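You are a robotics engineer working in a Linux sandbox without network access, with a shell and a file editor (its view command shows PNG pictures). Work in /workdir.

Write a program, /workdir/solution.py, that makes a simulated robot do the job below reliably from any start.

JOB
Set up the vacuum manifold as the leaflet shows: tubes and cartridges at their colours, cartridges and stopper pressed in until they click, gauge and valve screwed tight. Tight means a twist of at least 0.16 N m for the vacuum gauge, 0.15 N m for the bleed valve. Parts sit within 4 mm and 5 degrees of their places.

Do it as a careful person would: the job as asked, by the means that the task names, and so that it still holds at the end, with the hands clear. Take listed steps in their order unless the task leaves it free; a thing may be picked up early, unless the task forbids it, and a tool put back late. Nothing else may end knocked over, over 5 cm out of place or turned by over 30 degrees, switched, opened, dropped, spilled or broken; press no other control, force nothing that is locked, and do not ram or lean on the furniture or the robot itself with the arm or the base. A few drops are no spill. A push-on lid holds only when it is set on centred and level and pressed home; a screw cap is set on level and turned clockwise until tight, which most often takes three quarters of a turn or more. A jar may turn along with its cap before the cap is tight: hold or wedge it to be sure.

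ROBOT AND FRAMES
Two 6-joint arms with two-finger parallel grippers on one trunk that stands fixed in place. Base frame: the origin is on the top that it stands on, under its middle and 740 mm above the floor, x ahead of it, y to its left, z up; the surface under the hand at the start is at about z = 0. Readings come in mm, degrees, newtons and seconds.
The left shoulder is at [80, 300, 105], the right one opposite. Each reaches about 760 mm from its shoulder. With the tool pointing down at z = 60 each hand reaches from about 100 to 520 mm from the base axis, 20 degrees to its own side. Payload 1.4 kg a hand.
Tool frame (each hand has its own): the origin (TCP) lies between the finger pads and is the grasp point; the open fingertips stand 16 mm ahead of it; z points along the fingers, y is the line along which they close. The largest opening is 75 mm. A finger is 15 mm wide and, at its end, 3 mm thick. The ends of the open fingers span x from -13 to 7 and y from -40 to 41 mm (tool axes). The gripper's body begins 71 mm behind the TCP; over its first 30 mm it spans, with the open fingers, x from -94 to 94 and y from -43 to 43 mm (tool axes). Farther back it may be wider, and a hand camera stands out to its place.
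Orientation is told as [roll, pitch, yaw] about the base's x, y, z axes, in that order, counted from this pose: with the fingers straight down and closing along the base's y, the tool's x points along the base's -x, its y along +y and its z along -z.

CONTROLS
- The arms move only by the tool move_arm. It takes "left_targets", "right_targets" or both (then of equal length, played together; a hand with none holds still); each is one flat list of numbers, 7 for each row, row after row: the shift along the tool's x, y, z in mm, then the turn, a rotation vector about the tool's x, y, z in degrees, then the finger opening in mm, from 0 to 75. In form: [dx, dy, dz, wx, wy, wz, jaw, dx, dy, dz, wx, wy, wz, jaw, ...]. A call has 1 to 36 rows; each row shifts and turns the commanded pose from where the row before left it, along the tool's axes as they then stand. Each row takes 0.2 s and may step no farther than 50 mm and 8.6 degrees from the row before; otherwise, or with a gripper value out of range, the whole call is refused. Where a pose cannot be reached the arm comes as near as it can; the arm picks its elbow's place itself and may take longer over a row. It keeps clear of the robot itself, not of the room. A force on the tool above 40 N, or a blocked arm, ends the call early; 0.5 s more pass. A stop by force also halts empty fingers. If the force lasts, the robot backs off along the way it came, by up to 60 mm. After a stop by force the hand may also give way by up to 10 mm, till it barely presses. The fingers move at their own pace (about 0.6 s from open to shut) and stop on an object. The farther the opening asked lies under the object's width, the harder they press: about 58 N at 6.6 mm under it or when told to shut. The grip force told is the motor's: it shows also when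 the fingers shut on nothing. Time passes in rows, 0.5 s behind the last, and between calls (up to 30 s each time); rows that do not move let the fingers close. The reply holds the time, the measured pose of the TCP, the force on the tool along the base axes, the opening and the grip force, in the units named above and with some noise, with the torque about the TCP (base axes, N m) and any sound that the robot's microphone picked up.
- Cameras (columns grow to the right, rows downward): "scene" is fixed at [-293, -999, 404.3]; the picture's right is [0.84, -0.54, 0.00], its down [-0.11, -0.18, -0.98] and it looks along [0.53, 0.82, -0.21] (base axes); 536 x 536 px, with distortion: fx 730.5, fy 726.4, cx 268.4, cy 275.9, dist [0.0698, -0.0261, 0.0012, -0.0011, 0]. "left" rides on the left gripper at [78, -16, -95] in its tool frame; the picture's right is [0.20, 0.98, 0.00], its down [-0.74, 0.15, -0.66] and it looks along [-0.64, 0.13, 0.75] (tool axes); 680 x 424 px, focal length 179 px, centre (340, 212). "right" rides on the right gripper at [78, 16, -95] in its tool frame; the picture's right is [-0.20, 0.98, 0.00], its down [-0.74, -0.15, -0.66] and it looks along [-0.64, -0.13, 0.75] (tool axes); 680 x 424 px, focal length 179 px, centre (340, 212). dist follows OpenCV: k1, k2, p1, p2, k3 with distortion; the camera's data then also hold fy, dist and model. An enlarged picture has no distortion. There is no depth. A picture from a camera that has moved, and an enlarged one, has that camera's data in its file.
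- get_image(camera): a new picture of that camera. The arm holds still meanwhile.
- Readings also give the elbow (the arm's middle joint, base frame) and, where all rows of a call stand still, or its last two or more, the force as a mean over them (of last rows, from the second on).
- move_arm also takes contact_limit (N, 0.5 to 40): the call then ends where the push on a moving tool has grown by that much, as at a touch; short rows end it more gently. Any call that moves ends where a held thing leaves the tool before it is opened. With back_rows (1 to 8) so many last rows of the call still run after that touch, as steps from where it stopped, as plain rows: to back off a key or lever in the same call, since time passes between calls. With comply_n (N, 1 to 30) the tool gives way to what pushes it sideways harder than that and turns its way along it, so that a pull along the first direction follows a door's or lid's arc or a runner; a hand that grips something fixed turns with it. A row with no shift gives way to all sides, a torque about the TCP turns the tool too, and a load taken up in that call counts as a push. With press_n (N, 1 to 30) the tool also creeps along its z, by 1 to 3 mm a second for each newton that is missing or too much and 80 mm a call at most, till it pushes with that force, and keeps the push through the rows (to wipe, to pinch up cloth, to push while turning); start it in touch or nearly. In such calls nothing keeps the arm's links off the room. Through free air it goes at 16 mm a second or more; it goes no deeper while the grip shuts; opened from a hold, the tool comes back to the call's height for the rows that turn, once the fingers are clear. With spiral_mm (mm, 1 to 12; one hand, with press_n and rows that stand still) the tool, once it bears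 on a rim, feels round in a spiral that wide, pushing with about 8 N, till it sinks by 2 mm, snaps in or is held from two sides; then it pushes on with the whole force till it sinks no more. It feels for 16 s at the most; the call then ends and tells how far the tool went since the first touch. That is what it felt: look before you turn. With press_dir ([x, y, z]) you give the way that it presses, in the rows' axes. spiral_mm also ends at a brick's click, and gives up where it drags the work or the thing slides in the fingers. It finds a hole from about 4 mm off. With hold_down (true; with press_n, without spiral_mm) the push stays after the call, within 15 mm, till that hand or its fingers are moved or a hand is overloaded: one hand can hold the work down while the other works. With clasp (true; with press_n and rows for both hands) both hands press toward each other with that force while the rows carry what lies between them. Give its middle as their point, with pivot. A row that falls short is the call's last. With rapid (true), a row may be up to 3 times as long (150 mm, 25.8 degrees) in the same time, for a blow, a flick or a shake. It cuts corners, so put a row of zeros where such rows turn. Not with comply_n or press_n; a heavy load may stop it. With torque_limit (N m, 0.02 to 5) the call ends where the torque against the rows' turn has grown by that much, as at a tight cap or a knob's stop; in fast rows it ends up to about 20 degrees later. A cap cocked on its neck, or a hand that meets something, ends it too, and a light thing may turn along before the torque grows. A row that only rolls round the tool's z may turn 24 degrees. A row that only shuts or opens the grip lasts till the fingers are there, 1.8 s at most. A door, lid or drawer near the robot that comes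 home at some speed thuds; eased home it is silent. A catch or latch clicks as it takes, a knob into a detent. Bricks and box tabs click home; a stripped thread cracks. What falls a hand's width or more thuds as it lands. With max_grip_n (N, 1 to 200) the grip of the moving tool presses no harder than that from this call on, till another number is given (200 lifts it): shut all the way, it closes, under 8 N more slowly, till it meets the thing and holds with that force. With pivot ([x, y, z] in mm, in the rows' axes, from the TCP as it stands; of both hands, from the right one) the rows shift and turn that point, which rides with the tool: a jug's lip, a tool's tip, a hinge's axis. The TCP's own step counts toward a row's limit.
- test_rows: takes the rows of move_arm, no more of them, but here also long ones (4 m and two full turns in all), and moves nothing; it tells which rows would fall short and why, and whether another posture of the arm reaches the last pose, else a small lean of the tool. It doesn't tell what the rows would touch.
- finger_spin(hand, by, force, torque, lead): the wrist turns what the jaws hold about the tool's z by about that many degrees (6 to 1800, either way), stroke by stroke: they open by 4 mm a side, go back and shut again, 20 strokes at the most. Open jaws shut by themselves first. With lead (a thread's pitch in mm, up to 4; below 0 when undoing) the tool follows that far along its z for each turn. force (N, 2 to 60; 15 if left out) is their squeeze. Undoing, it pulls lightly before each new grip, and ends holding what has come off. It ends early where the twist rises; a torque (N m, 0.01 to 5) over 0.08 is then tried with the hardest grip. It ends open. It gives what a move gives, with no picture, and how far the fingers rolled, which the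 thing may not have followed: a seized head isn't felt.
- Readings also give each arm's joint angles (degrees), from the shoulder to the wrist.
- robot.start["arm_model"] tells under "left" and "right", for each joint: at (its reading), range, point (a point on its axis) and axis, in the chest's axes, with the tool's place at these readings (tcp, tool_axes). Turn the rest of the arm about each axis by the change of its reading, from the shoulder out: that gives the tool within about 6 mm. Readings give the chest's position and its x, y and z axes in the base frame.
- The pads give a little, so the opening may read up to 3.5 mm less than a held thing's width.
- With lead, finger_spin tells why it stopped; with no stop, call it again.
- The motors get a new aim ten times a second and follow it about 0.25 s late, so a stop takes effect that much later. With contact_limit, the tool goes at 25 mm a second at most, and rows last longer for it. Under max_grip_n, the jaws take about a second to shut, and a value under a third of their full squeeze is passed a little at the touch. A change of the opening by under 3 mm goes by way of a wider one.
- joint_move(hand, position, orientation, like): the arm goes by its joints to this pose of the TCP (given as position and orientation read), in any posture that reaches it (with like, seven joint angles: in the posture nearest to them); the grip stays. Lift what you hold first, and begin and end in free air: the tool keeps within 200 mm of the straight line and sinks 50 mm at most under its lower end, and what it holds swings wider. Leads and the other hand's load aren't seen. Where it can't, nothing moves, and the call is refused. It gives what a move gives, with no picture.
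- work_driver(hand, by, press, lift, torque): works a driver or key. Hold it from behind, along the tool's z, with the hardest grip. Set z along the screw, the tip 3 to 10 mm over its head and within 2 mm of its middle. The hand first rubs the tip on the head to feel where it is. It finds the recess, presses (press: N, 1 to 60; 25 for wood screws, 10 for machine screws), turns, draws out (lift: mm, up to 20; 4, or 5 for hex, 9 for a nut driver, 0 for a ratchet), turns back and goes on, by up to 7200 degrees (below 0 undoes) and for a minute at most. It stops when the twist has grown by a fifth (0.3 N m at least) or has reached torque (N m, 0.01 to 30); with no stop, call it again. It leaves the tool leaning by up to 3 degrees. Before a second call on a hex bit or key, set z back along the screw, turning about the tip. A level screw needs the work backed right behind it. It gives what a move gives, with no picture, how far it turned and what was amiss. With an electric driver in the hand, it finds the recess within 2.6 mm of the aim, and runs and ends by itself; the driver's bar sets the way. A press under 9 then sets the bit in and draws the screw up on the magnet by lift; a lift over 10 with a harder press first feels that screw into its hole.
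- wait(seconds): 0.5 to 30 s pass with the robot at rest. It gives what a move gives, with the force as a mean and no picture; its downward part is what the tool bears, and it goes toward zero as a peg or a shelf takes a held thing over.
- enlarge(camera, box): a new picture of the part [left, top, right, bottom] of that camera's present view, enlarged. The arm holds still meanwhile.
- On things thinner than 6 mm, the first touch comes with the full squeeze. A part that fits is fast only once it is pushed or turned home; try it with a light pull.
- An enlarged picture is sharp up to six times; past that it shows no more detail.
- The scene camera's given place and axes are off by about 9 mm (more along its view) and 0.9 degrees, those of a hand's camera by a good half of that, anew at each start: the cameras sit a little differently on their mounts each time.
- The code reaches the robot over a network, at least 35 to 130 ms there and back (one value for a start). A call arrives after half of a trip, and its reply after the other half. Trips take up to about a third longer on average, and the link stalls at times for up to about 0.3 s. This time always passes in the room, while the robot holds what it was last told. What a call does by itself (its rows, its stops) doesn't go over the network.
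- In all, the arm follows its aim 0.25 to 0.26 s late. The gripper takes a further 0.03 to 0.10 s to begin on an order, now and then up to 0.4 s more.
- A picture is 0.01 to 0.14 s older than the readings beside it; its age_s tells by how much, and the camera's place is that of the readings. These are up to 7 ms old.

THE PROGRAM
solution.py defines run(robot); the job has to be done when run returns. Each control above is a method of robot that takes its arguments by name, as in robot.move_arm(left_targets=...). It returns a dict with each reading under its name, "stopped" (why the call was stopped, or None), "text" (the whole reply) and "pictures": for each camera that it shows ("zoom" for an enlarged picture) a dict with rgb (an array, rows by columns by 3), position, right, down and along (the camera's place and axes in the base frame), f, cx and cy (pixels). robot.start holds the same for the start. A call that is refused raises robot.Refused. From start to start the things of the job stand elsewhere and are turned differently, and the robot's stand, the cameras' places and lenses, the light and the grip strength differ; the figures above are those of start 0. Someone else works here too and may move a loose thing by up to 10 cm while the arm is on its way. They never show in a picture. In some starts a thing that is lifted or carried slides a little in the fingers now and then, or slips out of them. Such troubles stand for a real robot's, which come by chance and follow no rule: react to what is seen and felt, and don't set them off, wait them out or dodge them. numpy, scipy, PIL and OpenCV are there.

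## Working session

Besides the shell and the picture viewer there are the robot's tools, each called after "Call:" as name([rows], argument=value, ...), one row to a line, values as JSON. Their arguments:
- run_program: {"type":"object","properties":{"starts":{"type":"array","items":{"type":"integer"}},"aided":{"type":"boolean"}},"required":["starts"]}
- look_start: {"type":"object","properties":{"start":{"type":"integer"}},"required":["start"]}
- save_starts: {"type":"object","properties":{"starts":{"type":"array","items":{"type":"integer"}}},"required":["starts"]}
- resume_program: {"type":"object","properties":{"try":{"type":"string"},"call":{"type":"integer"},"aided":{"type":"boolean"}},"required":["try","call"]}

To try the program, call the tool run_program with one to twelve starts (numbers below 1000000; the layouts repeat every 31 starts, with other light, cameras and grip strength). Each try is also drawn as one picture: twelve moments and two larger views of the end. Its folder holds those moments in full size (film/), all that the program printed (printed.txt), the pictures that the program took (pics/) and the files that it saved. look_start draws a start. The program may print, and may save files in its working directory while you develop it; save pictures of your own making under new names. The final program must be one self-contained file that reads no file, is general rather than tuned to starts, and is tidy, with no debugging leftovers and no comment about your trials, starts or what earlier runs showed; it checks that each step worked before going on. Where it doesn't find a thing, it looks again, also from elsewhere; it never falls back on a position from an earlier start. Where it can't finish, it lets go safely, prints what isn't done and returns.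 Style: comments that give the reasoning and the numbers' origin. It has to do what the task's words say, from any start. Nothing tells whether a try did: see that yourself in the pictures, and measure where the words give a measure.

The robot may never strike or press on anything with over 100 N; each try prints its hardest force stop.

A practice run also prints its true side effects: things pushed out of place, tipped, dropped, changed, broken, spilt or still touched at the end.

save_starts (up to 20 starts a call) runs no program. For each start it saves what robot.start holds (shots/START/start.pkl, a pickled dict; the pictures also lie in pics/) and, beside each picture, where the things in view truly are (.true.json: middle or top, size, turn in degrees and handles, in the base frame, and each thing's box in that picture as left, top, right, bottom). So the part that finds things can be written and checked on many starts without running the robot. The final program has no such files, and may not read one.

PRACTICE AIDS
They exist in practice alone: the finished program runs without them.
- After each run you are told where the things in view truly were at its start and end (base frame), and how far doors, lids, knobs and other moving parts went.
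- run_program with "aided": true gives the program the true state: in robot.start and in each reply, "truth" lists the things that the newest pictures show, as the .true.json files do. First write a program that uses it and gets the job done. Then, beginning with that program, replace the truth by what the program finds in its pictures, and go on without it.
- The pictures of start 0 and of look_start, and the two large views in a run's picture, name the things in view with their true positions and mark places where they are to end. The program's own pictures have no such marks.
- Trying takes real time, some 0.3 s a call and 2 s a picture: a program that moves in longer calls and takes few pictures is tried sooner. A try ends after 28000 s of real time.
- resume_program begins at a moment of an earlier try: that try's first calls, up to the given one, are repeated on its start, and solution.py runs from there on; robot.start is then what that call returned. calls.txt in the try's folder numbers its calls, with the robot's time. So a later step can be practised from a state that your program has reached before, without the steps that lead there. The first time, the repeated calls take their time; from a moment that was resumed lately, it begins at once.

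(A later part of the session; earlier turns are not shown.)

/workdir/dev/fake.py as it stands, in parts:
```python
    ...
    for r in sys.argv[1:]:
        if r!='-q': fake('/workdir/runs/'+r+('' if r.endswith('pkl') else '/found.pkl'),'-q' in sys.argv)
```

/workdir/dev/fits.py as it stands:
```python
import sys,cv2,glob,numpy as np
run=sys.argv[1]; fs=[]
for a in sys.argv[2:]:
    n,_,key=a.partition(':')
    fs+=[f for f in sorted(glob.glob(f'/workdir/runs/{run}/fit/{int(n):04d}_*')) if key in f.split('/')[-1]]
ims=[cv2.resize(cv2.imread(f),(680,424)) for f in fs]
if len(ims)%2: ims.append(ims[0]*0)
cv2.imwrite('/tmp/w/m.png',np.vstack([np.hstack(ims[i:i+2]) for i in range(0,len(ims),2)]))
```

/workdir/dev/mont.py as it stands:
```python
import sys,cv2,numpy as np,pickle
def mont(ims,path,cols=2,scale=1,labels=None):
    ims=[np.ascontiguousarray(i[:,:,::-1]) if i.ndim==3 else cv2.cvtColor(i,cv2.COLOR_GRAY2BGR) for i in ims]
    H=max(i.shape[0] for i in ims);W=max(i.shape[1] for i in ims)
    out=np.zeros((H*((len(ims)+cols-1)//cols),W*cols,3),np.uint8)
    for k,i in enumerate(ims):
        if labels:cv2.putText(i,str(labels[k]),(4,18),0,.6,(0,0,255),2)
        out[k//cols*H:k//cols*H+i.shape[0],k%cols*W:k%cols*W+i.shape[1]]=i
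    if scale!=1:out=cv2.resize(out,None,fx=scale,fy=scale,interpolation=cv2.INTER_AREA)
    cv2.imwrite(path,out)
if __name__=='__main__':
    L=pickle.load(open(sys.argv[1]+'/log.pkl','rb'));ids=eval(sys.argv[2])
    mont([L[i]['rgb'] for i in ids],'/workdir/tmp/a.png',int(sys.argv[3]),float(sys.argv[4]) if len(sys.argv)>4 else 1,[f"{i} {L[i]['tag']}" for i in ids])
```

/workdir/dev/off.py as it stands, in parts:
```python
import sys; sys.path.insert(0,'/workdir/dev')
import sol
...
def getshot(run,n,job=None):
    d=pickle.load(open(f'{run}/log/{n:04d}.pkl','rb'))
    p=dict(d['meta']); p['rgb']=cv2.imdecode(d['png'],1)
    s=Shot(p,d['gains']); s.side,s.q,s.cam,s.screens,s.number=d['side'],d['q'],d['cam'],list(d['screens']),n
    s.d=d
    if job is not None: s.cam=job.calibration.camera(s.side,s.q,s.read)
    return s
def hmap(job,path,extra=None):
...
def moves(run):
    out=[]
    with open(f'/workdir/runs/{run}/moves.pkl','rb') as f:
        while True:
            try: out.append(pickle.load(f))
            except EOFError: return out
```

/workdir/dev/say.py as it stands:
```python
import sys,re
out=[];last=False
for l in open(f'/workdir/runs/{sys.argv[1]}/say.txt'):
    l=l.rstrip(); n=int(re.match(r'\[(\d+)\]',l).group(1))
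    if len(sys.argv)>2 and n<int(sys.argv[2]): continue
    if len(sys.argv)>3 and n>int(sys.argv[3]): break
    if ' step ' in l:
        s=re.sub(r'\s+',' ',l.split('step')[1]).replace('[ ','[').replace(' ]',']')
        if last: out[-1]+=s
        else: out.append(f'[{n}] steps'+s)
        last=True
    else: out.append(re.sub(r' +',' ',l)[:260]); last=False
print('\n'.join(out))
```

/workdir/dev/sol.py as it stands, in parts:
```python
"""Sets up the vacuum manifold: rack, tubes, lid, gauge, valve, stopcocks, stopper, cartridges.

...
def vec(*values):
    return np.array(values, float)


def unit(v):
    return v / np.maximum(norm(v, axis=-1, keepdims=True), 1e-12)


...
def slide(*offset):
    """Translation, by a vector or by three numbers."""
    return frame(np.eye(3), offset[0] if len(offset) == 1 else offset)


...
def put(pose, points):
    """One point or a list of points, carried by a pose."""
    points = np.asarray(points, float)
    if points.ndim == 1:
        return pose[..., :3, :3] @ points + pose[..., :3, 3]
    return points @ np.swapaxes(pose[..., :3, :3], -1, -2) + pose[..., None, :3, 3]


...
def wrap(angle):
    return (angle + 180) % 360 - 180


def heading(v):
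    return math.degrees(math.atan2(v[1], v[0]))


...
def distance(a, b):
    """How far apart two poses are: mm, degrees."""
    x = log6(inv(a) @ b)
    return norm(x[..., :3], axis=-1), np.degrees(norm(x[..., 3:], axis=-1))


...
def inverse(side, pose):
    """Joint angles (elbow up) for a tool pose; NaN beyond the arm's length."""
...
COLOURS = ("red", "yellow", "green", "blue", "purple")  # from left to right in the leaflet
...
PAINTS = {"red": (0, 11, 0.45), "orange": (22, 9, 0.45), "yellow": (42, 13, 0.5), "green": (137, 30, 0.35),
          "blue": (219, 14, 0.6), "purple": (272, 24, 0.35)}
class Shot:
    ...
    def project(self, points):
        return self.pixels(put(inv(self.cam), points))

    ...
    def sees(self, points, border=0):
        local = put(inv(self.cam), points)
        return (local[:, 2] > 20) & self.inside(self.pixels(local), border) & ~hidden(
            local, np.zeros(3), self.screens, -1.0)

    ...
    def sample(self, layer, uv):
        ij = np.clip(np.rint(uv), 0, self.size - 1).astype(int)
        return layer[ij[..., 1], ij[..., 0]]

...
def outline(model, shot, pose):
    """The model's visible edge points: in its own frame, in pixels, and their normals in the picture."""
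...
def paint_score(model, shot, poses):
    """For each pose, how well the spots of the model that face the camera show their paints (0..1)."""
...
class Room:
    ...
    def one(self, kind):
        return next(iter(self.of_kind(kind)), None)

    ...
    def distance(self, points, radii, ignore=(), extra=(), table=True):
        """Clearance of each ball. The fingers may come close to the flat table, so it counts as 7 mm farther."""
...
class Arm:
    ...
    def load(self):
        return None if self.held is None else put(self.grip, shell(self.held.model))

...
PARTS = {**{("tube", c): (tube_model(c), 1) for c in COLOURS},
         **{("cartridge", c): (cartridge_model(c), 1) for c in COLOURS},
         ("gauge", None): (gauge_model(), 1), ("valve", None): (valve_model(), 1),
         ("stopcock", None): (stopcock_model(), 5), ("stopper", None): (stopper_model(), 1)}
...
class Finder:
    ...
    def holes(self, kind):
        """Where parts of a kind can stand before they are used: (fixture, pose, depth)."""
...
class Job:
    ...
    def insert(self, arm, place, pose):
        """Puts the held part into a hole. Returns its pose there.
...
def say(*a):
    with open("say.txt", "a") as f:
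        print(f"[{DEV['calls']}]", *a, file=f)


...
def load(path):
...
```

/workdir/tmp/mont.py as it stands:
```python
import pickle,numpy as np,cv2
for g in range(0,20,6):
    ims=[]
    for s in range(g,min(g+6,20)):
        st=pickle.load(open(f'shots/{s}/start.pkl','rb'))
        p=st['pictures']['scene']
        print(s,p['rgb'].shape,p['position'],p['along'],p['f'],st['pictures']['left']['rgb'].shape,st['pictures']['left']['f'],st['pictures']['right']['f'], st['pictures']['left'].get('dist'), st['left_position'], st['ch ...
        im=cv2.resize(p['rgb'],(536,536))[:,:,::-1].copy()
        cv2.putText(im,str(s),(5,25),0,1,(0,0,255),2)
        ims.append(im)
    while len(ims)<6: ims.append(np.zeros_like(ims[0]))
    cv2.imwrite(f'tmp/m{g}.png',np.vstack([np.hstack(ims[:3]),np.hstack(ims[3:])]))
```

```bash
cd /workdir && cat > /tmp/w/p1.py <<'EOF'
import sys; sys.path.insert(0,'/workdir/dev')
from off import *
import re
rows={}
for run in sorted(glob.glob('/workdir/runs/02[345]_start*')):
    if not os.path.exists(run+'/say.txt'): continue
    for l in open(run+'/say.txt'):
        m=re.match(r"\[(\d+)\]\s+fit (\d+) (?:\('(\w+)', '(\w+)'\)|(\w+) (tube|cartridge)) g([\d.]+) n(\d+) p([\d.]+) \[(.*)\]",l)
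        if not m: continue
        kind=m[3] or m[6]; col=m[4] or m[5]
        if kind not in('tube','cartridge') or float(m[7])<0.62: continue
        p=vec(*map(float,m[10].split()))
        if not(p[2]<6.5 or 9.5<p[2]<13): continue
        if not os.path.exists(f'{run}/log/{int(m[2]):04d}.pkl'): continue
        s=getshot(run,int(m[2])); model=PARTS[(kind,col)][0]
        pts,nor,paint,w=[x for x in model.paints if x[2]==col][0]
        world=put(slide(p),pts); facing=(unit(s.cam[:3,3]-world)*nor).sum(-1)>0.2
        ok=facing&s.sees(world)
        if ok.sum()<3: continue
        hsv=s.sample(s.hsv,s.project(world[ok]))
        h=np.median(wrap(hsv[:,0]-PAINTS[col][0]))
        rows.setdefault((col,'rack' if p[2]>9 else 'stand'),[]).append((h,np.median(hsv[:,1]),np.median(hsv[:,2]),float(m[9])))
for k,v in sorted(rows.items()):
    v=np.array(v); print(k,len(v),'hue',np.percentile(v[:,0],[0,10,50,90,100]).round(),'sat',(np.percentile(v[:,1],[0,10,50,90])*100).round(),'val',np.percentile(v[:,2],[0,50]).round(),'p<.5',(v[:,3]<.5).sum())
EOF
python3 /tmp/w/p1.py; python3 dev/say.py 025_start1 0 200 | grep -v residual | cut -c1-110 | head -120
```

```text
('blue', 'rack') 7 hue [1. 2. 3. 4. 4.] sat [37. 43. 49. 58.] val [118. 163.] p<.5 6
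('blue', 'stand') 11 hue [3. 3. 4. 6. 6.] sat [57. 67. 71. 75.] val [ 89. 149.] p<.5 0
('green', 'rack') 5 hue [-16. -14.  -6.   1.   2.] sat [25. 25. 33. 40.] val [ 82. 112.] p<.5 3
('green', 'stand') 7 hue [-4. -3. -1. -1. -1.] sat [57. 58. 62. 65.] val [103. 125.] p<.5 0
('purple', 'rack') 7 hue [-21. -18. -13.  -6.  -5.] sat [24. 27. 31. 42.] val [135. 154.] p<.5 4
('purple', 'stand') 11 hue [-9. -7. -6. -5. -5.] sat [51. 52. 56. 58.] val [ 88. 122.] p<.5 0
('red', 'rack') 3 hue [1. 1. 1. 1. 2.] sat [49. 54. 72. 73.] val [159. 164.] p<.5 0
('red', 'stand') 11 hue [-150.   -2.   -0.    0.    1.] sat [25. 60. 67. 72.] val [ 92. 122.] p<.5 0
('yellow', 'rack') 5 hue [2. 3. 4. 4. 4.] sat [41. 42. 43. 54.] val [132. 139.] p<.5 3
('yellow', 'stand') 6 hue [2. 2. 4. 5. 6.] sat [71. 71. 75. 81.] val [124. 143.] p<.5 0
[2] left fingers 0.96 [-1.5 0.6 -0.6]
[4] right fingers 0.95 [1.5 1.5 6.6]
[9] fit 6 block g0.94 n379 p0.00 [ 240.6 -136.5 -11. ]
[15] fit 11 stand g0.83 n521 p0.00 [ 482.5 -135. -1.1]
[16] fit 12 block g0.95 n330 p0.00 [ 256.8 -143.5 1.6]
[33] fit 25 lid g1.00 n481 p0.00 [443.3 382.5 -16.7]
[34] fit 26 rack g0.86 n666 p0.00 [287. 439.7 -0.4]
[35] fit 27 stand g0.85 n521 p0.00 [ 480.3 -138.4 1.7]
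[41] fit 32 stand g0.88 n629 p0.00 [ 479.3 -141.3 3.8]
[42] fit 33 block g0.87 n462 p0.00 [ 263.5 -144.2 0.4]
[48] fit 38 lid g1.00 n492 p0.00 [449.7 389.3 -4.4]
[49] fit 39 stand g0.77 n447 p0.00 [ 475.2 -144.3 1.5]
[66] fit 51 lid g0.99 n547 p0.00 [451.1 388.7 -0.6]
[67] fit 52 rack g0.86 n510 p0.00 [285.7 435. -0.9]
[70] fit 54 lid g0.99 n524 p0.00 [451.4 387.6 -0.2]
[71] fit 55 rack g0.87 n516 p0.00 [286.6 436.4 -1.3]
[74] fit 57 lid g0.94 n586 p0.00 [451.5 388.6 -1.6]
[75] fit 58 rack g0.78 n397 p0.00 [286.9 436. -0.9]
[76] fit 59 stand g0.72 n629 p0.00 [ 476.2 -144.5 0.1]
[79] fit 61 stand g0.63 n484 p0.00 [ 476.6 -145.9 1.3]
[80] fit 62 block g0.87 n462 p0.00 [ 263.1 -144.7 1.2]
[80] fit 53 tank g0.89 n262 p0.00 [326.8 108.6 -1.7]
[80] fit 56 tank g0.82 n370 p0.00 [327.8 111.4 -0.9]
[80] fit 60 tank g0.94 n296 p0.00 [328.1 111.2 0. ]
[82] fit 63 ('tube', 'red') g0.65 n207 p1.00 [ 499.5 -145. 2.1]
[82] fit 63 ('tube', 'yellow') g0.72 n208 p0.93 [ 504.2 -232.6 3.5]
[82] fit 63 ('tube', 'green') g0.38 n210 p0.67 [495.7 -57. 3.6]
[82] fit 63 ('tube', 'blue') g0.67 n208 p0.80 [ 501.9 -188.8 2.8]
[82] fit 63 ('tube', 'purple') g0.47 n211 p0.67 [ 497.9 -101. 3.9]
[84] fit 64 ('tube', 'green') g0.51 n216 p0.60 [496.5 -56.8 4.2]
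[84] fit 64 ('tube', 'purple') g0.55 n212 p1.00 [ 498. -101.2 2.6]
[88] fit 66 ('gauge', None) g0.66 n327 p1.00 [ 288.2 -101.5 10. ]
[88] fit 66 ('valve', None) g0.88 n137 p1.00 [ 283.6 -191.8 12.4]
[88] seed white [145. 100. 10.] 7
[90] fit 67 ('stopcock', None) g0.92 n234 p0.89 [114.4 99.1 6.6]
[90] seed white [463. 162. 10.] 6
[92] fit 68 ('stopcock', None) g0.85 n232 p1.00 [441.7 146.9 6.2]
[92] seed white [218. 93. 10.] 5
[94] fit 69 ('stopcock', None) g0.90 n218 p0.98 [197.1 113.2 6.4]
[94] seed yellow [422. 40. 10.] 4
[96] fit 70 ('cartridge', 'yellow') g0.89 n322 p1.00 [422. -17. 7.3]
[96] seed white [285. 27. 10.] 4
[98] seed purple [ 457. -154. 47.] 3
[100] fit 72 ('cartridge', 'purple') g0.31 n318 p0.25 [ 497.9 -157.3 44.7]
[100] fit 72 ('tube', 'purple') g0.29 n257 p0.00 [ 433.1 -246.3 45.4]
[100] seed black [ 199. -336. 10.] 3
[102] fit 73 ('stopper', None) g0.69 n140 p0.90 [ 167.6 -354.1 6.6]
[102] seed white [ 134. -193. 10.] 3
[104] fit 74 ('stopcock', None) g0.89 n226 p0.98 [ 149.9 -171.3 5.7]
[104] seed blue [ 454. -109. 47.] 3
[106] fit 75 ('cartridge', 'blue') g0.23 n317 p0.28 [ 497.3 -113.8 43.9]
[106] seed white [ 397. -294. 10.] 2
[109] fit 76 ('stopcock', None) g0.45 n233 p0.36 [ 420.9 -294. 7. ]
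[109] fit 76 ('stopcock', None) g0.35 n232 p0.36 [ 382.7 -291.8 6.2]
[109] seed white [ 62. -182. 10.] 2
[112] seed green [ 364. -291. 10.] 2
[114] fit 78 ('cartridge', 'green') g0.61 n314 p0.95 [ 410.4 -290.9 4.9]
[114] seed white [111. 70. 10.] 2
[116] seed purple [ 518. -131. 47.] 1
[118] seed white [373. -65. 10.] 1
[120] fit 81 ('stopcock', None) g0.04 n149 p0.44 [239.3 -42.6 6.6]
[120] seed white [342. 212. 10.] 1
[122] fit 82 ('stopcock', None) g0.07 n230 p0.00 [369.3 180.4 6.5]
[122] seed green [515. -83. 47.] 1
[124] fit 83 ('tube', 'green') g0.38 n253 p0.00 [ 506.6 -157.4 45.5]
[124] seed red [ 458. -201. 47.] 1
[126] fit 84 ('cartridge', 'red') g0.21 n310 p0.40 [ 494.9 -146. 46. ]
[126] seed white [317. 212. 10.] 1
[127] seed purple [516. -95. 47.] 1
[129] seed white [394. 62. 10.] 1
[131] fit 87 ('stopcock', None) g0.62 n48 p0.00 [423.2 9.1 6.6]
[131] fit 87 ('stopcock', None) g0.13 n212 p0.22 [373.9 -0.1 6.5]
[131] seed green [514. -47. 47.] 1
[133] fit 88 ('tube', 'green') g0.42 n175 p0.00 [ 538.8 -126.2 7.5]
[133] fit 88 ('tube', 'green') g0.34 n262 p0.00 [430.7 -67.1 44.8]
[133] seed white [ 489. -584. 10.] 1
[135] fit 89 ('stopcock', None) g0.34 n205 p0.44 [ 519.9 -551. 7.6]
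[135] fit 89 ('stopcock', None) g0.24 n221 p0.00 [ 489.8 -559.6 6.7]
[135] seed white [ 507. -334. 10.] 1
[138] fit 90 ('stopcock', None) g0.91 n234 p1.00 [ 497.8 -316.8 5. ]
[138] seed purple [ 550. -184. 10.] 1
[140] seed purple [ 567. -136. 10.] 1
[141] seed green [ 542. -122. 10.] 1
[144] seed red [ 220. -640. 10.] 1
[146] fit 94 ('cartridge', 'red') g0.22 n344 p0.75 [ 182.7 -690.5 7.4]
[151] fit 98 stand g0.89 n505 p0.00 [ 475.4 -145. 3.1]
[152] fit 99 block g0.98 n367 p0.00 [ 262.5 -144.4 2. ]
[153] fit 100 tank g0.94 n332 p0.00 [327.3 110.4 -0.5]
[159] fit 105 stand g0.84 n468 p0.00 [ 477.2 -146.4 0.9]
[160] fit 106 block g1.00 n325 p0.00 [ 263.3 -143.9 1.5]
[161] fit 107 tank g0.90 n308 p0.00 [327.9 112.1 3. ]
[167] fit 111 rack g0.96 n394 p0.00 [286.7 435.3 -0.1]
[179] fit 121 lid g1.00 n483 p0.00 [451. 388.5 -0.9]
[180] fit 122 rack g0.82 n666 p0.00 [286. 435.6 -0.4]
[181] fit 123 stand g0.86 n515 p0.00 [ 476.3 -143.5 0.8]
[188] fit 129 stand g0.34 n590 p0.00 [ 460.7 -151. 2.7]
[189] fit 130 tank g0.70 n254 p0.00 [323.5 119.1 -5.1]
[195] fit 135 stand g0.93 n629 p0.00 [ 473.8 -144.7 2.1]
[196] fit 136 block g0.93 n444 p0.00 [ 260.4 -142.9 1.7]
```

```bash
cd /workdir && python3 dev/fits.py 025_start1 63:green 64:purple 65 72:cartridge 75 84 | true; python3 - <<'EOF'
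import sys; sys.path.insert(0,'/workdir/dev')
from off import *
ims=[]
for n in (63,64,65,72,75,84):
    s=getshot('/workdir/runs/025_start1',n); im=s.rgb[...,::-1].copy(); cv2.putText(im,str(n),(4,20),0,.7,(0,255,255),2); ims.append(im)
cv2.imwrite('/tmp/w/m1.png',np.vstack([np.hstack(ims[i:i+2]) for i in range(0,6,2)]))
EOF
```

```text
(no output)
```

View /tmp/w/m1.png

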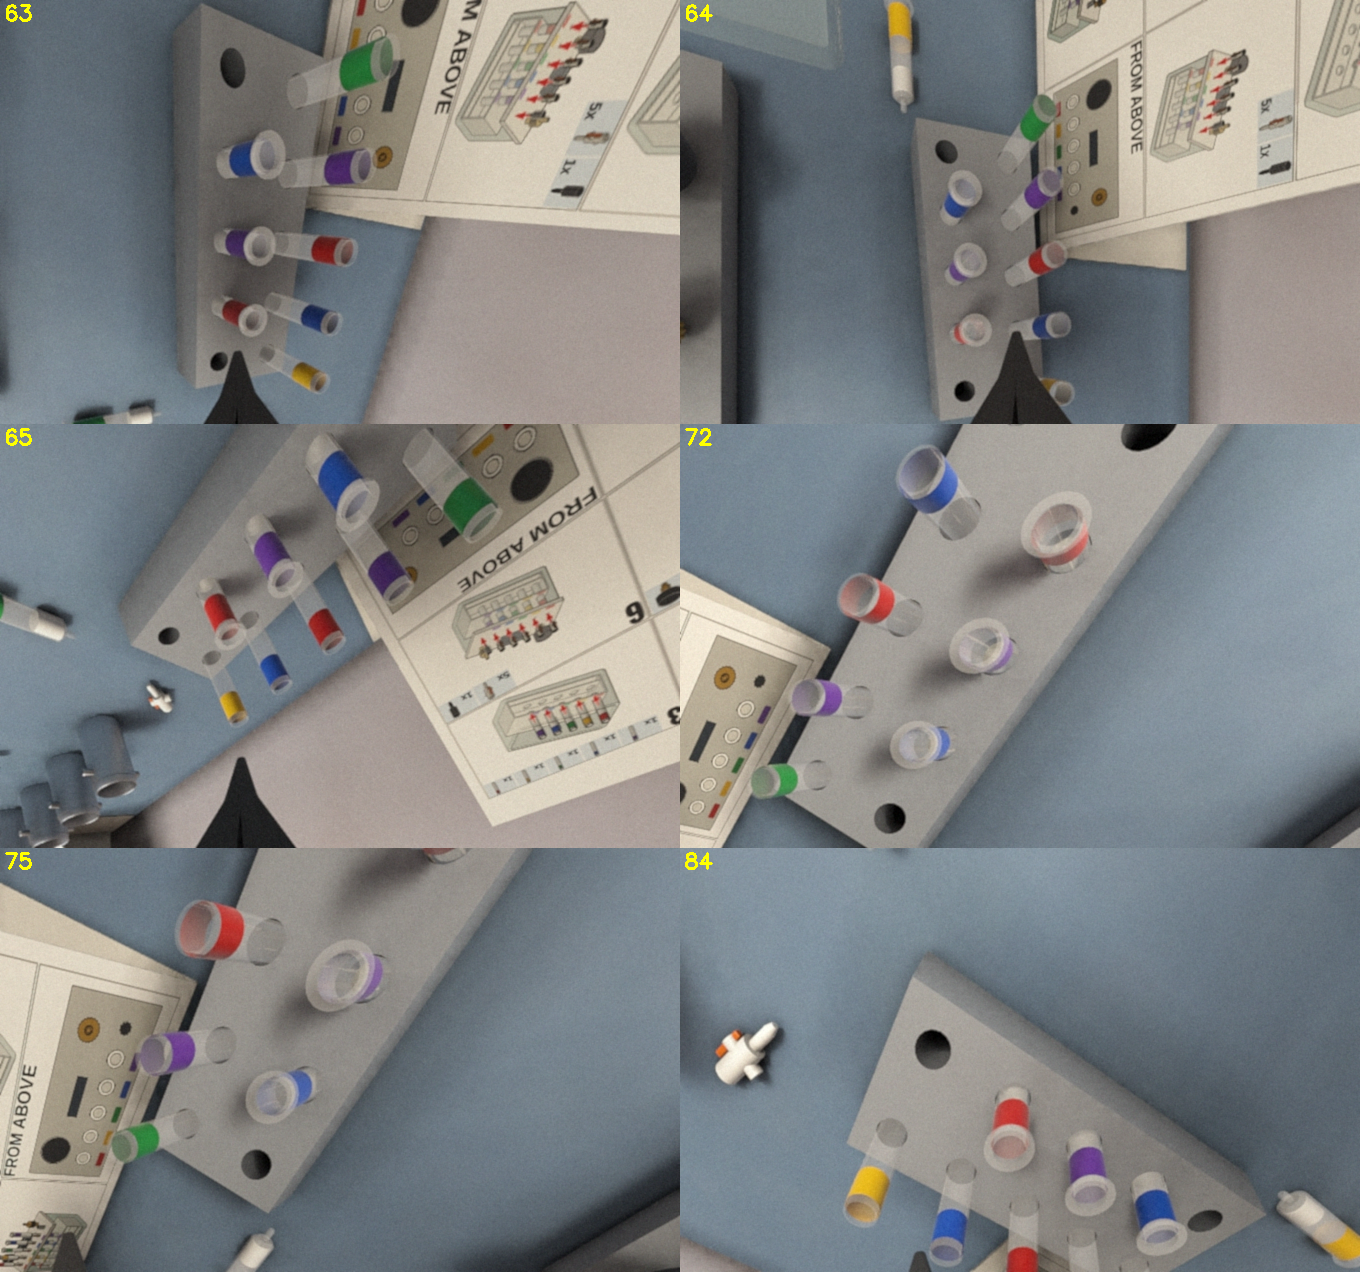

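```bash
cd /workdir && cat > /tmp/w/p2.py <<'EOF'
import sys; sys.path.insert(0,'/workdir/dev')
from off import *
run='/workdir/runs/025_start1'
job=load(run+'/found.pkl')[0]
f=job.finder
print([(t.name,t.pose[:3,3].round(),round(heading(t.pose[:3,0]))) for t in job.room.things])
ims=[]
for n in (63,65):
    s=getshot(run,n); im=np.ascontiguousarray(s.rgb[...,::-1])
    for fx,pose,d in f.holes('cartridge'):
        m=PARTS[('cartridge','red')][0]
        for p in outline(m,s,pose)[1]: cv2.circle(im,tuple(p.round().astype(int).tolist()),1,(0,255,0),-1)
        print(n,pose[:3,3].round(), s.sees(put(pose,[(0,0,53)]),10),[round(float(paint_score(PARTS[('cartridge',c)][0],s,pose)),2) for c in COLOURS])
    for p in outline(job.room.one('stand').model,s,job.room.one('stand').pose)[1]: cv2.circle(im,tuple(p.round().astype(int).tolist()),1,(0,0,255),-1)
    ims.append(im)
cv2.imwrite('/tmp/w/m1.png',np.hstack(ims))
EOF
python3 /tmp/w/p2.py; grep -n "stand\|cartridge" runs/025_start1/say.txt | sed -n 1,60p | cut -c1-120 | awk 'NR>22'
```

```text
[('block', array([ 258., -144.,    1.]), -93), ('stand', array([ 472., -147.,    1.]), -87), ('lid', array([452., 385.,  -1.]), -86), ('rack', array([287., 434.,  -1.]), 108), ('tank', array([326., 110.,  -0.]), -90), ('red tube', array([ 495., -148.,    2.]), -87), ('yellow tube', array([ 499., -235.,    4.]), -87), ('blue tube', array([ 497., -191.,    3.]), -87), ('gauge', array([ 284., -102.,   10.]), -93), ('valve', array([ 279., -192.,   13.]), -93), ('stopcock', array([114.,  99.,   7.]), 98), ('stopcock', array([442., 147.,   6.]), 124), ('stopcock', array([197., 113.,   6.]), 36), ('yellow cartridge', array([422., -17.,   7.]), 88), ('stopper', array([ 168., -354.,    7.]), -142), ('stopcock', array([ 150., -171.,    6.]), -46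), ('green cartridge', array([ 410., -291.,    5.]), -179), ('stopcock', array([ 498., -317.,    5.]), 63), ('green tube', array([494., -60.,   6.]), -87), ('purple tube', array([ 495., -104.,    6.]), -87), ('red cartridge', array([ 450., -193.,    6.]), -87), ('blue cartridge', array([ 446., -105.,    5.]), -87), ('purple cartridge', array([ 448., -149.,    6.]), -87)]
63 [444. -61.   5.] [ True] [0.18, 0.18, 0.18, 0.18, 0.18]
63 [ 446. -104.    5.] [ True] [0.02, 0.02, 0.02, 0.33, 0.02]
63 [ 448. -148.    5.] [ True] [0.0, 0.0, 0.0, 0.0, 0.45]
63 [ 450. -192.    5.] [ True] [0.56, 0.0, 0.0, 0.0, 0.0]
63 [ 452. -236.    5.] [False] [0.44, 0.44, 0.44, 0.44, 0.44]
65 [444. -61.   5.] [False] [0.0, 0.0, 0.0, 0.0, 0.0]
65 [ 446. -104.    5.] [ True] [0.25, 0.25, 0.25, 0.56, 0.25]
65 [ 448. -148.    5.] [ True] [0.25, 0.25, 0.25, 0.25, 0.6]
65 [ 450. -192.    5.] [ True] [0.7, 0.25, 0.25, 0.25, 0.25]
65 [ 452. -236.    5.] [ True] [0.25, 0.25, 0.25, 0.25, 0.25]
122:[264]   fit 183 ('cartridge', 'red') g0.29 n326 p0.63 [ 429.9 -149.3   44.1]
124:[266]   fit 184 ('cartridge', 'purple') g0.27 n317 p0.40 [546.4 -21.    7.6]
126:[268]   fit 185 ('cartridge', 'purple') g0.38 n318 p0.25 [ 546.1 -127.6    6.8]
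133:[277]   fit 190 ('cartridge', 'purple') g0.35 n259 p0.35 [558.4 -91.7  42.8]
141:[296]   fit 201 stand g0.88 n513 p0.00 [ 473.3 -143.6    2.9]
144:[304]   fit 208 stand g0.83 n446 p0.00 [ 473.9 -146.     0.7]
150:[326]   fit 226 stand g0.87 n533 p0.00 [ 472.2 -146.     0.8]
151:[333]   fit 232 stand g0.86 n629 p0.00 [ 471.6 -156.    -5. ]
153:[340]   fit 238 stand g0.92 n629 p0.00 [ 472.2 -146.1    1.3]
159:[356]   fit 252 stand g0.85 n439 p0.00 [ 471.4 -146.     1.2]
161:[375]   fit 266 stand g0.75 n604 p0.00 [ 472.7 -149.8    1.2]
169:[390]   fit 277 ('cartridge', 'red') g0.78 n227 p0.80 [ 450. -193.    6.]
170:[390]   fit 277 ('cartridge', 'blue') g0.66 n223 p0.80 [ 446.2 -105.5    5.4]
171:[390]   fit 277 ('cartridge', 'purple') g0.78 n224 p1.00 [ 448.1 -149.3    5.9]
208:[426]   fit 282 stand g0.81 n399 p0.00 [ 476.  -148.1    4.8]
246:[457]   fit 290 stand g0.81 n466 p0.00 [ 471.8 -149.5    1.3]
317:[527]   fit 314 stand g0.94 n482 p0.00 [ 470.3 -148.2    2.6]
321:[536]   fit 322 stand g0.90 n393 p0.00 [ 472.  -148.6    0.4]
325:[556]   fit 338 stand g0.88 n445 p0.00 [ 471.6 -146.7    1.1]
327:[564]   fit 345 stand g0.89 n560 p0.00 [ 471.8 -147.1    0.8]
329:[571]   fit 351 stand g0.96 n565 p0.00 [ 471.8 -147.2    2.1]
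336:[589]   fit 366 stand g0.90 n387 p0.00 [ 470.9 -147.5    1.8]
339:[609]   fit 381 stand g0.86 n534 p0.00 [ 471.8 -149.1    1.1]
348:[633]   fit 398 stand g0.92 n443 p0.00 [ 472.1 -146.2    3.1]
352:[642]   fit 406 stand g0.90 n394 p0.00 [ 472.  -148.5    0.2]
356:[662]   fit 422 stand g0.88 n470 p0.00 [ 470.4 -148.5    1. ]
358:[670]   fit 429 stand g0.87 n559 p0.00 [ 471.6 -147.5    0.4]
360:[677]   fit 435 stand g0.96 n561 p0.00 [ 471.3 -147.2    1.6]
367:[695]   fit 450 stand g0.91 n376 p0.00 [ 470.9 -147.5    1.7]
370:[715]   fit 465 stand g0.87 n542 p0.00 [ 471.6 -148.5    1.2]
381:[742]   fit 484 stand g0.94 n447 p0.00 [ 471. -147.    3.]
385:[751]   fit 492 stand g0.89 n392 p0.00 [ 472.  -148.3    0.5]
389:[771]   fit 508 stand g0.87 n476 p0.00 [ 470.3 -148.3    0.8]
391:[779]   fit 515 stand g0.91 n561 p0.00 [ 471.4 -147.2    0.5]
393:[786]   fit 521 stand g0.95 n562 p0.00 [ 470.8 -148.5    1.9]
400:[804]   fit 536 stand g0.92 n395 p0.00 [ 469.4 -148.8    1.7]
403:[824]   fit 551 stand g0.84 n531 p0.00 [ 471.8 -149.1    0.9]
418:[852]   fit 568 stand g0.87 n419 p0.00 [ 472.2 -149.4    1. ]
```

View /tmp/w/m1.png

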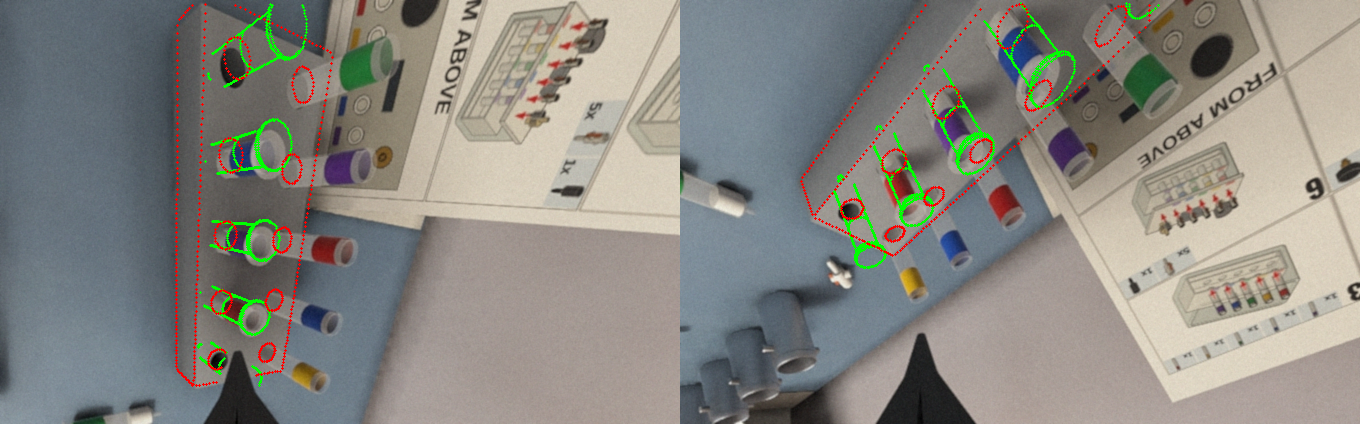

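```bash
cd /workdir && grep -h "reach" runs/025_start*/say.txt | cut -c1-420 | head -12; cat runs/025_start4/printed.txt | head -20; cat runs/025_start5/printed.txt | head; python3 - <<'EOF'
import sys; sys.path.insert(0,'/workdir/dev')
from off import *
for r in ('025_start4','025_start5'):
    ms=moves(r)
    for i,m in enumerate(ms):
        g,t=distance(m['command'],m['read'])
        if g>15: print(r,m['call'],m['side'],'cmd q',inverse(m['side'],m['command']).round(),'q',m['q'].round(),round(g),round(t),m['stopped'])
EOF
```

```text
[42]    [57s l ] F [ 0.7 -1.1  3.4] T [0.02, -0.01, -0.07] e [ 20.5 -49.9 -18.5] [  3.4   6.9 -14.3] w 0.0 left hand out of reach, approached as far as the arm can: row 34 (row 34: the arm can't take that pose from this posture; short by 8.0 mm and 3.0 degrees)
[43]    [59s l ] F [ 2.2 -0.6 -3.1] T [-0.07, 0.02, -0.05] e [  15.9 -213.4   53.5] [-60.5 -99.3  12.5] w 0.0 left hand out of reach, approached as far as the arm can: row 8 (row 8: joint 4 at its end (1 is at the shoulder); short by 4.0 mm and 3.0 degrees)
[44]    [64s l ] F [-0.2  0.  -1.4] T [0.09, -0.03, 0.0] e [-102.1   56.8  117.8] [-40.7 -72.   85.5] w 0.0 left hand out of reach, approached as far as the arm can: row 18 (row 18: the arm would meet the robot's body; short by 9.0 mm and 4.0 degrees)
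[45]    [65s l ] F [ 0.8 -0.1 -0.6] T [0.06, -0.01, 0.0] e [-110.9 -297.   146.5] [ 69.8 134.8  -6.7] w 0.0 left hand out of reach, approached as far as the arm can: row 1 (row 1: the arm would meet the robot's body; short by 26.0 mm and 6.0 degrees)
[33]    [68s l ] F [ 1.1  0.5 -3.5] T [-0.05, -0.07, -0.11] e [-52.1 205.  151.2] [-28.5 -33.4  51. ] w 0.0 left hand out of reach, approached as far as the arm can: row 14 (row 14: joint 4 at its end (1 is at the shoulder); short by 19.0 mm and 7.0 degrees)
[34]    [69s l ] F [ 0.6  2.  -1.3] T [-0.05, 0.02, -0.04] e [-24.6 269.7 247.3] [-71.5 -47.3  65.6] w 0.0 left hand out of reach, approached as far as the arm can: row 4 (row 4: joint 4 at its end (1 is at the shoulder); short by 5.0 mm and 4.0 degrees)
[35]    [71s l ] F [0.7 1.3 3. ] T [-0.05, 0.01, -0.03] e [24.9 57.8 69.6] [ 88.5  30.8 -27.5] w 0.0 left hand out of reach, approached as far as the arm can: row 2 (row 2: joint 4 at its end (1 is at the shoulder); short by 14.0 mm and 4.0 degrees)
[36]    [72s l ] F [-0.5 -0.1  0.1] T [-0.01, -0.01, 0.04] e [-28.9 275.6 228.2] [-71.2 -45.8  69.7] w 0.0 left hand out of reach, approached as far as the arm can: row 1 (row 1: joint 4 at its end (1 is at the shoulder); short by 11.0 mm and 4.0 degrees)
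[38]    [76s l ] F [0.6 0.3 3.5] T [-0.01, 0.04, -0.08] e [ -3.5 168.7  -7.4] [69.1  9.5 16.8] w 0.0 left hand out of reach, approached as far as the arm can: row 3 (row 3: joint 4 at its end (1 is at the shoulder); short by 12.0 mm and 3.0 degrees)
[39]    [78s l ] F [-0.7  1.4  1.4] T [-0.03, 0.06, -0.05] e [-30.2 363.6 144.2] [-20.1 -43.1  60.6] w 0.0 left hand out of reach, approached as far as the arm can: row 10 (row 10: joint 6 at its end (1 is at the shoulder); short by 11.0 mm and 7.0 degrees)
[40]    [83s l ] F [ 1.4 -7.7  4.8] T [0.03, -0.08, -0.43] e [-117.    90.7   -8. ] [ 96.7  79.4 -40.8] w 0.0 left hand out of reach, approached as far as the arm can: row 5 (row 5: joint 6 at its end (1 is at the shoulder); short by 26.0 mm and 4.0 degrees)
[41]    [84s l ] F [  6.8 -15.1   4.1] T [0.1, -0.08, -0.03] e [-115.6  153.2   21.6] [ 92.2  37.6 -32.7] w 0.0 left hand out of reach, approached as far as the arm can: row 1 (row 1: joint 6 at its end (1 is at the shoulder); short by 12.0 mm and 6.0 degrees)
stopped: no place to look from
CHECKPOINT end call 46 cpu 18 {'move_arm': (14, 66, 299), 'enlarge': (26, 38, 0), 'get_image': (6, 10, 0)}
while withdrawing: the left arm has no clear way
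while withdrawing: the right arm has no clear way
not done: ['lid', 'red tube (not found)', 'yellow tube (not found)', 'green tube (not found)', 'blue tube (not found)', 'purple tube (not found)', 'red cartridge (not found)', 'yellow cartridge (not found)', 'green cartridge (not found)', 'blue cartridge (not found)', 'purple cartridge (not found)', 'gauge (not found)', 'valve (not found)', 'stopcock (not found)', 'stopper (not found)', 'rack (not found)', 'tank (not found)'] rss 251
stopped: no place to look from
CHECKPOINT end call 39 cpu 17 {'move_arm': (18, 81, 400), 'enlarge': (17, 24, 0), 'get_image': (4, 7, 0)}
while withdrawing: the left arm was stopped on its way: None
not done: ['rack', 'red tube (not found)', 'yellow tube (not found)', 'green tube (not found)', 'blue tube (not found)', 'purple tube (not found)', 'red cartridge (not found)', 'yellow cartridge (not found)', 'green cartridge (not found)', 'blue cartridge (not found)', 'purple cartridge (not found)', 'gauge (not found)', 'valve (not found)', 'stopcock (not found)', 'stopper (not found)', 'lid (not found)', 'stand (not found)', 'block (not found)', 'tank (not found)'] rss 266
025_start4 42 1 cmd q [-156.  -21.   84.  193.   81. -171.] q [ 50. -44.  81.  76. 110.  14.] 57 16 None
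025_start4 43 1 cmd q [-27. -22.  91.  82. 140. -99.] q [-68. -43.  71.  89.  40. -36.] 221 117 None
025_start4 44 1 cmd q [ 33. -38.  76.  79.  77.  41.] q [-54. -84.  92.  45.  93.  86.] 166 119 None
025_start4 45 1 cmd q [-26. -24.  87.  83. 137. -81.] q [-54. -84.  92.  45.  93.  86.] 349 152 None
025_start4 46 1 cmd q [-27. -22.  91.  82. 140. -99.] q [-47. -82.  95.  37.  93.  59.] 355 152 None
025_start5 33 1 cmd q [ 62. -24.  91.  83. 118. -53.] q [ 30. -36.  67.  84. 135. -40.] 260 67 None
025_start5 34 1 cmd q [ 76.  -4. 107.  82. 130. -90.] q [ 29. -29.  67.  87. 136. -55.] 367 108 None
025_start5 35 1 cmd q [-129.  -30.   88.  175.   34. -128.] q [ 30. -30.  69.  88. 138. -52.] 94 98 None
025_start5 36 1 cmd q [ 77.  -6. 108.  81. 131. -88.] q [ 24. -31.  70.  87. 134. -53.] 359 110 None
025_start5 37 1 cmd q [ 76.  -4. 107.  82. 130. -90.] q [ 15. -30.  70.  84. 124. -61.] 369 110 None
025_start5 38 1 cmd q [ 53. -40.  78.  70. 118.  11.] q [ 23. -35.  75.  87. 132. -46.] 169 72 None
025_start5 39 1 cmd q [ 76.  -4. 107.  82. 130. -90.] q [ -12.  -49.  117.   53.  124. -118.] 392 77 None
025_start5 40 1 cmd q [-19. -39. 101.  52. 103.  23.] q [ -54.  -63.  127.   44.   85. -121.] 148 132 None
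025_start5 41 1 cmd q [ -7. -29.  91.  70.  92.   2.] q [ -51.  -63.  127.   44.   88. -120.] 193 105 None
025_start5 42 1 cmd q [ -7. -29.  91.  70.  92.   2.] q [ -48.  -63.  127.   44.   93. -120.] 193 106 None
025_start5 43 1 cmd q [ -7. -29.  91.  70.  92.   2.] q [ -43.  -63.  128.   44.   99. -120.] 192 107 None
```

```bash
cd /workdir && cat > /tmp/w/p3.py <<'EOF'
import sys; sys.path.insert(0,'/workdir/dev')
from off import *
ims=[]
for p in ['017_start0/found','017_start9/found','017_start15/found','025_start1/found','025_start2/found','025_start3/found','025_start4/end','025_start5/end','025_start6/found']:
    job=load('/workdir/runs/'+p+'.pkl')[0]
    hmap(job,'/tmp/w/h.png'); im=cv2.imread('/tmp/w/h.png'); im=cv2.resize(im,None,fx=.42,fy=.42,interpolation=cv2.INTER_AREA); cv2.putText(im,p,(4,14),0,.5,(0,255,255),1); ims.append(im)
cv2.imwrite('/tmp/w/m1.png',np.vstack([np.hstack(ims[i:i+3]) for i in range(0,9,3)]))
EOF
python3 /tmp/w/p3.py; ls shots | head -40; cat dev/dry.py | head -70
```

```text
0
1
10
11
12
13
14
15
16
17
18
19
2
3
4
5
6
7
8
9
import sys; sys.path.insert(0,'/workdir/dev')
from off import *
import os,time; os.chdir('/tmp/w')
sol.say=lambda *a: None
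def diag(job,t):
    pl=resting(t,t.pose,t.seat,t.depth); out=[]
    for arm in job.arms:
        for g in GRIPS[t.kind]:
            tools=pl.poses()@inv(g.pose); st=stages(tools,pl.depth)
            m=margin(inverse(arm.side,st)).min(0); low=arm.lowest(tools,g.opening)
            gap=arm.clearance(st.reshape(-1,4,4),g.opening,ignore=(t,),alone=True).reshape(5,-1)
            for k in range(len(m)):
                if low[k]>-6: out.append((min((m[k]-3)/2,gap[:,k].min()-1.2,low[k]-.3),arm.name,g.slant,int(pl.spins[k]),round(float(m[k])),gap[:3,k].round().tolist(),round(float(low[k]),1)))
    for o in sorted(out,key=lambda o:-o[0])[:3]: print('      ',o[1:])
def dry(run):
    job=load(run+'/found.pkl')[0]
    for a in job.arms: a.aside=PARK
    if job.room.one('tank') is None: return
    job.choose_asides(); print(run,[a.aside[0] for a in job.arms])
    for kinds in (('rack',),('tube',),('lid',),('gauge','valve'),('stopcock','stopper'),('cartridge',)):
        for t in [t for t in job.room.things if t.kind in kinds]:
            for hop in range(3):
                t0=time.time()
                try: cost,arm,grip,tool,place=job.plan(t)
                except Trouble as e:
                    print('FAIL',t.name,t.pose[:3,3],t.pose[:3,2].round(2).tolist()); diag(job,t); place=job.goals(t)[0]; cost=None
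                if cost is None or cost>6: print(f'{time.time()-t0:.1f}s',cost and round(cost,1),t.name,arm.name,grip.slant,t.pose[:3,3].round(),'->',place.pose[:3,3].round())
                t.pose,t.seat,t.depth=place.pose,place.seat,place.depth
                if place.seat is not None and place.seat.kind in('tank','rack','lid'): t.done=True;break
for r in sys.argv[1:]: dry('/workdir/runs/'+r)
```

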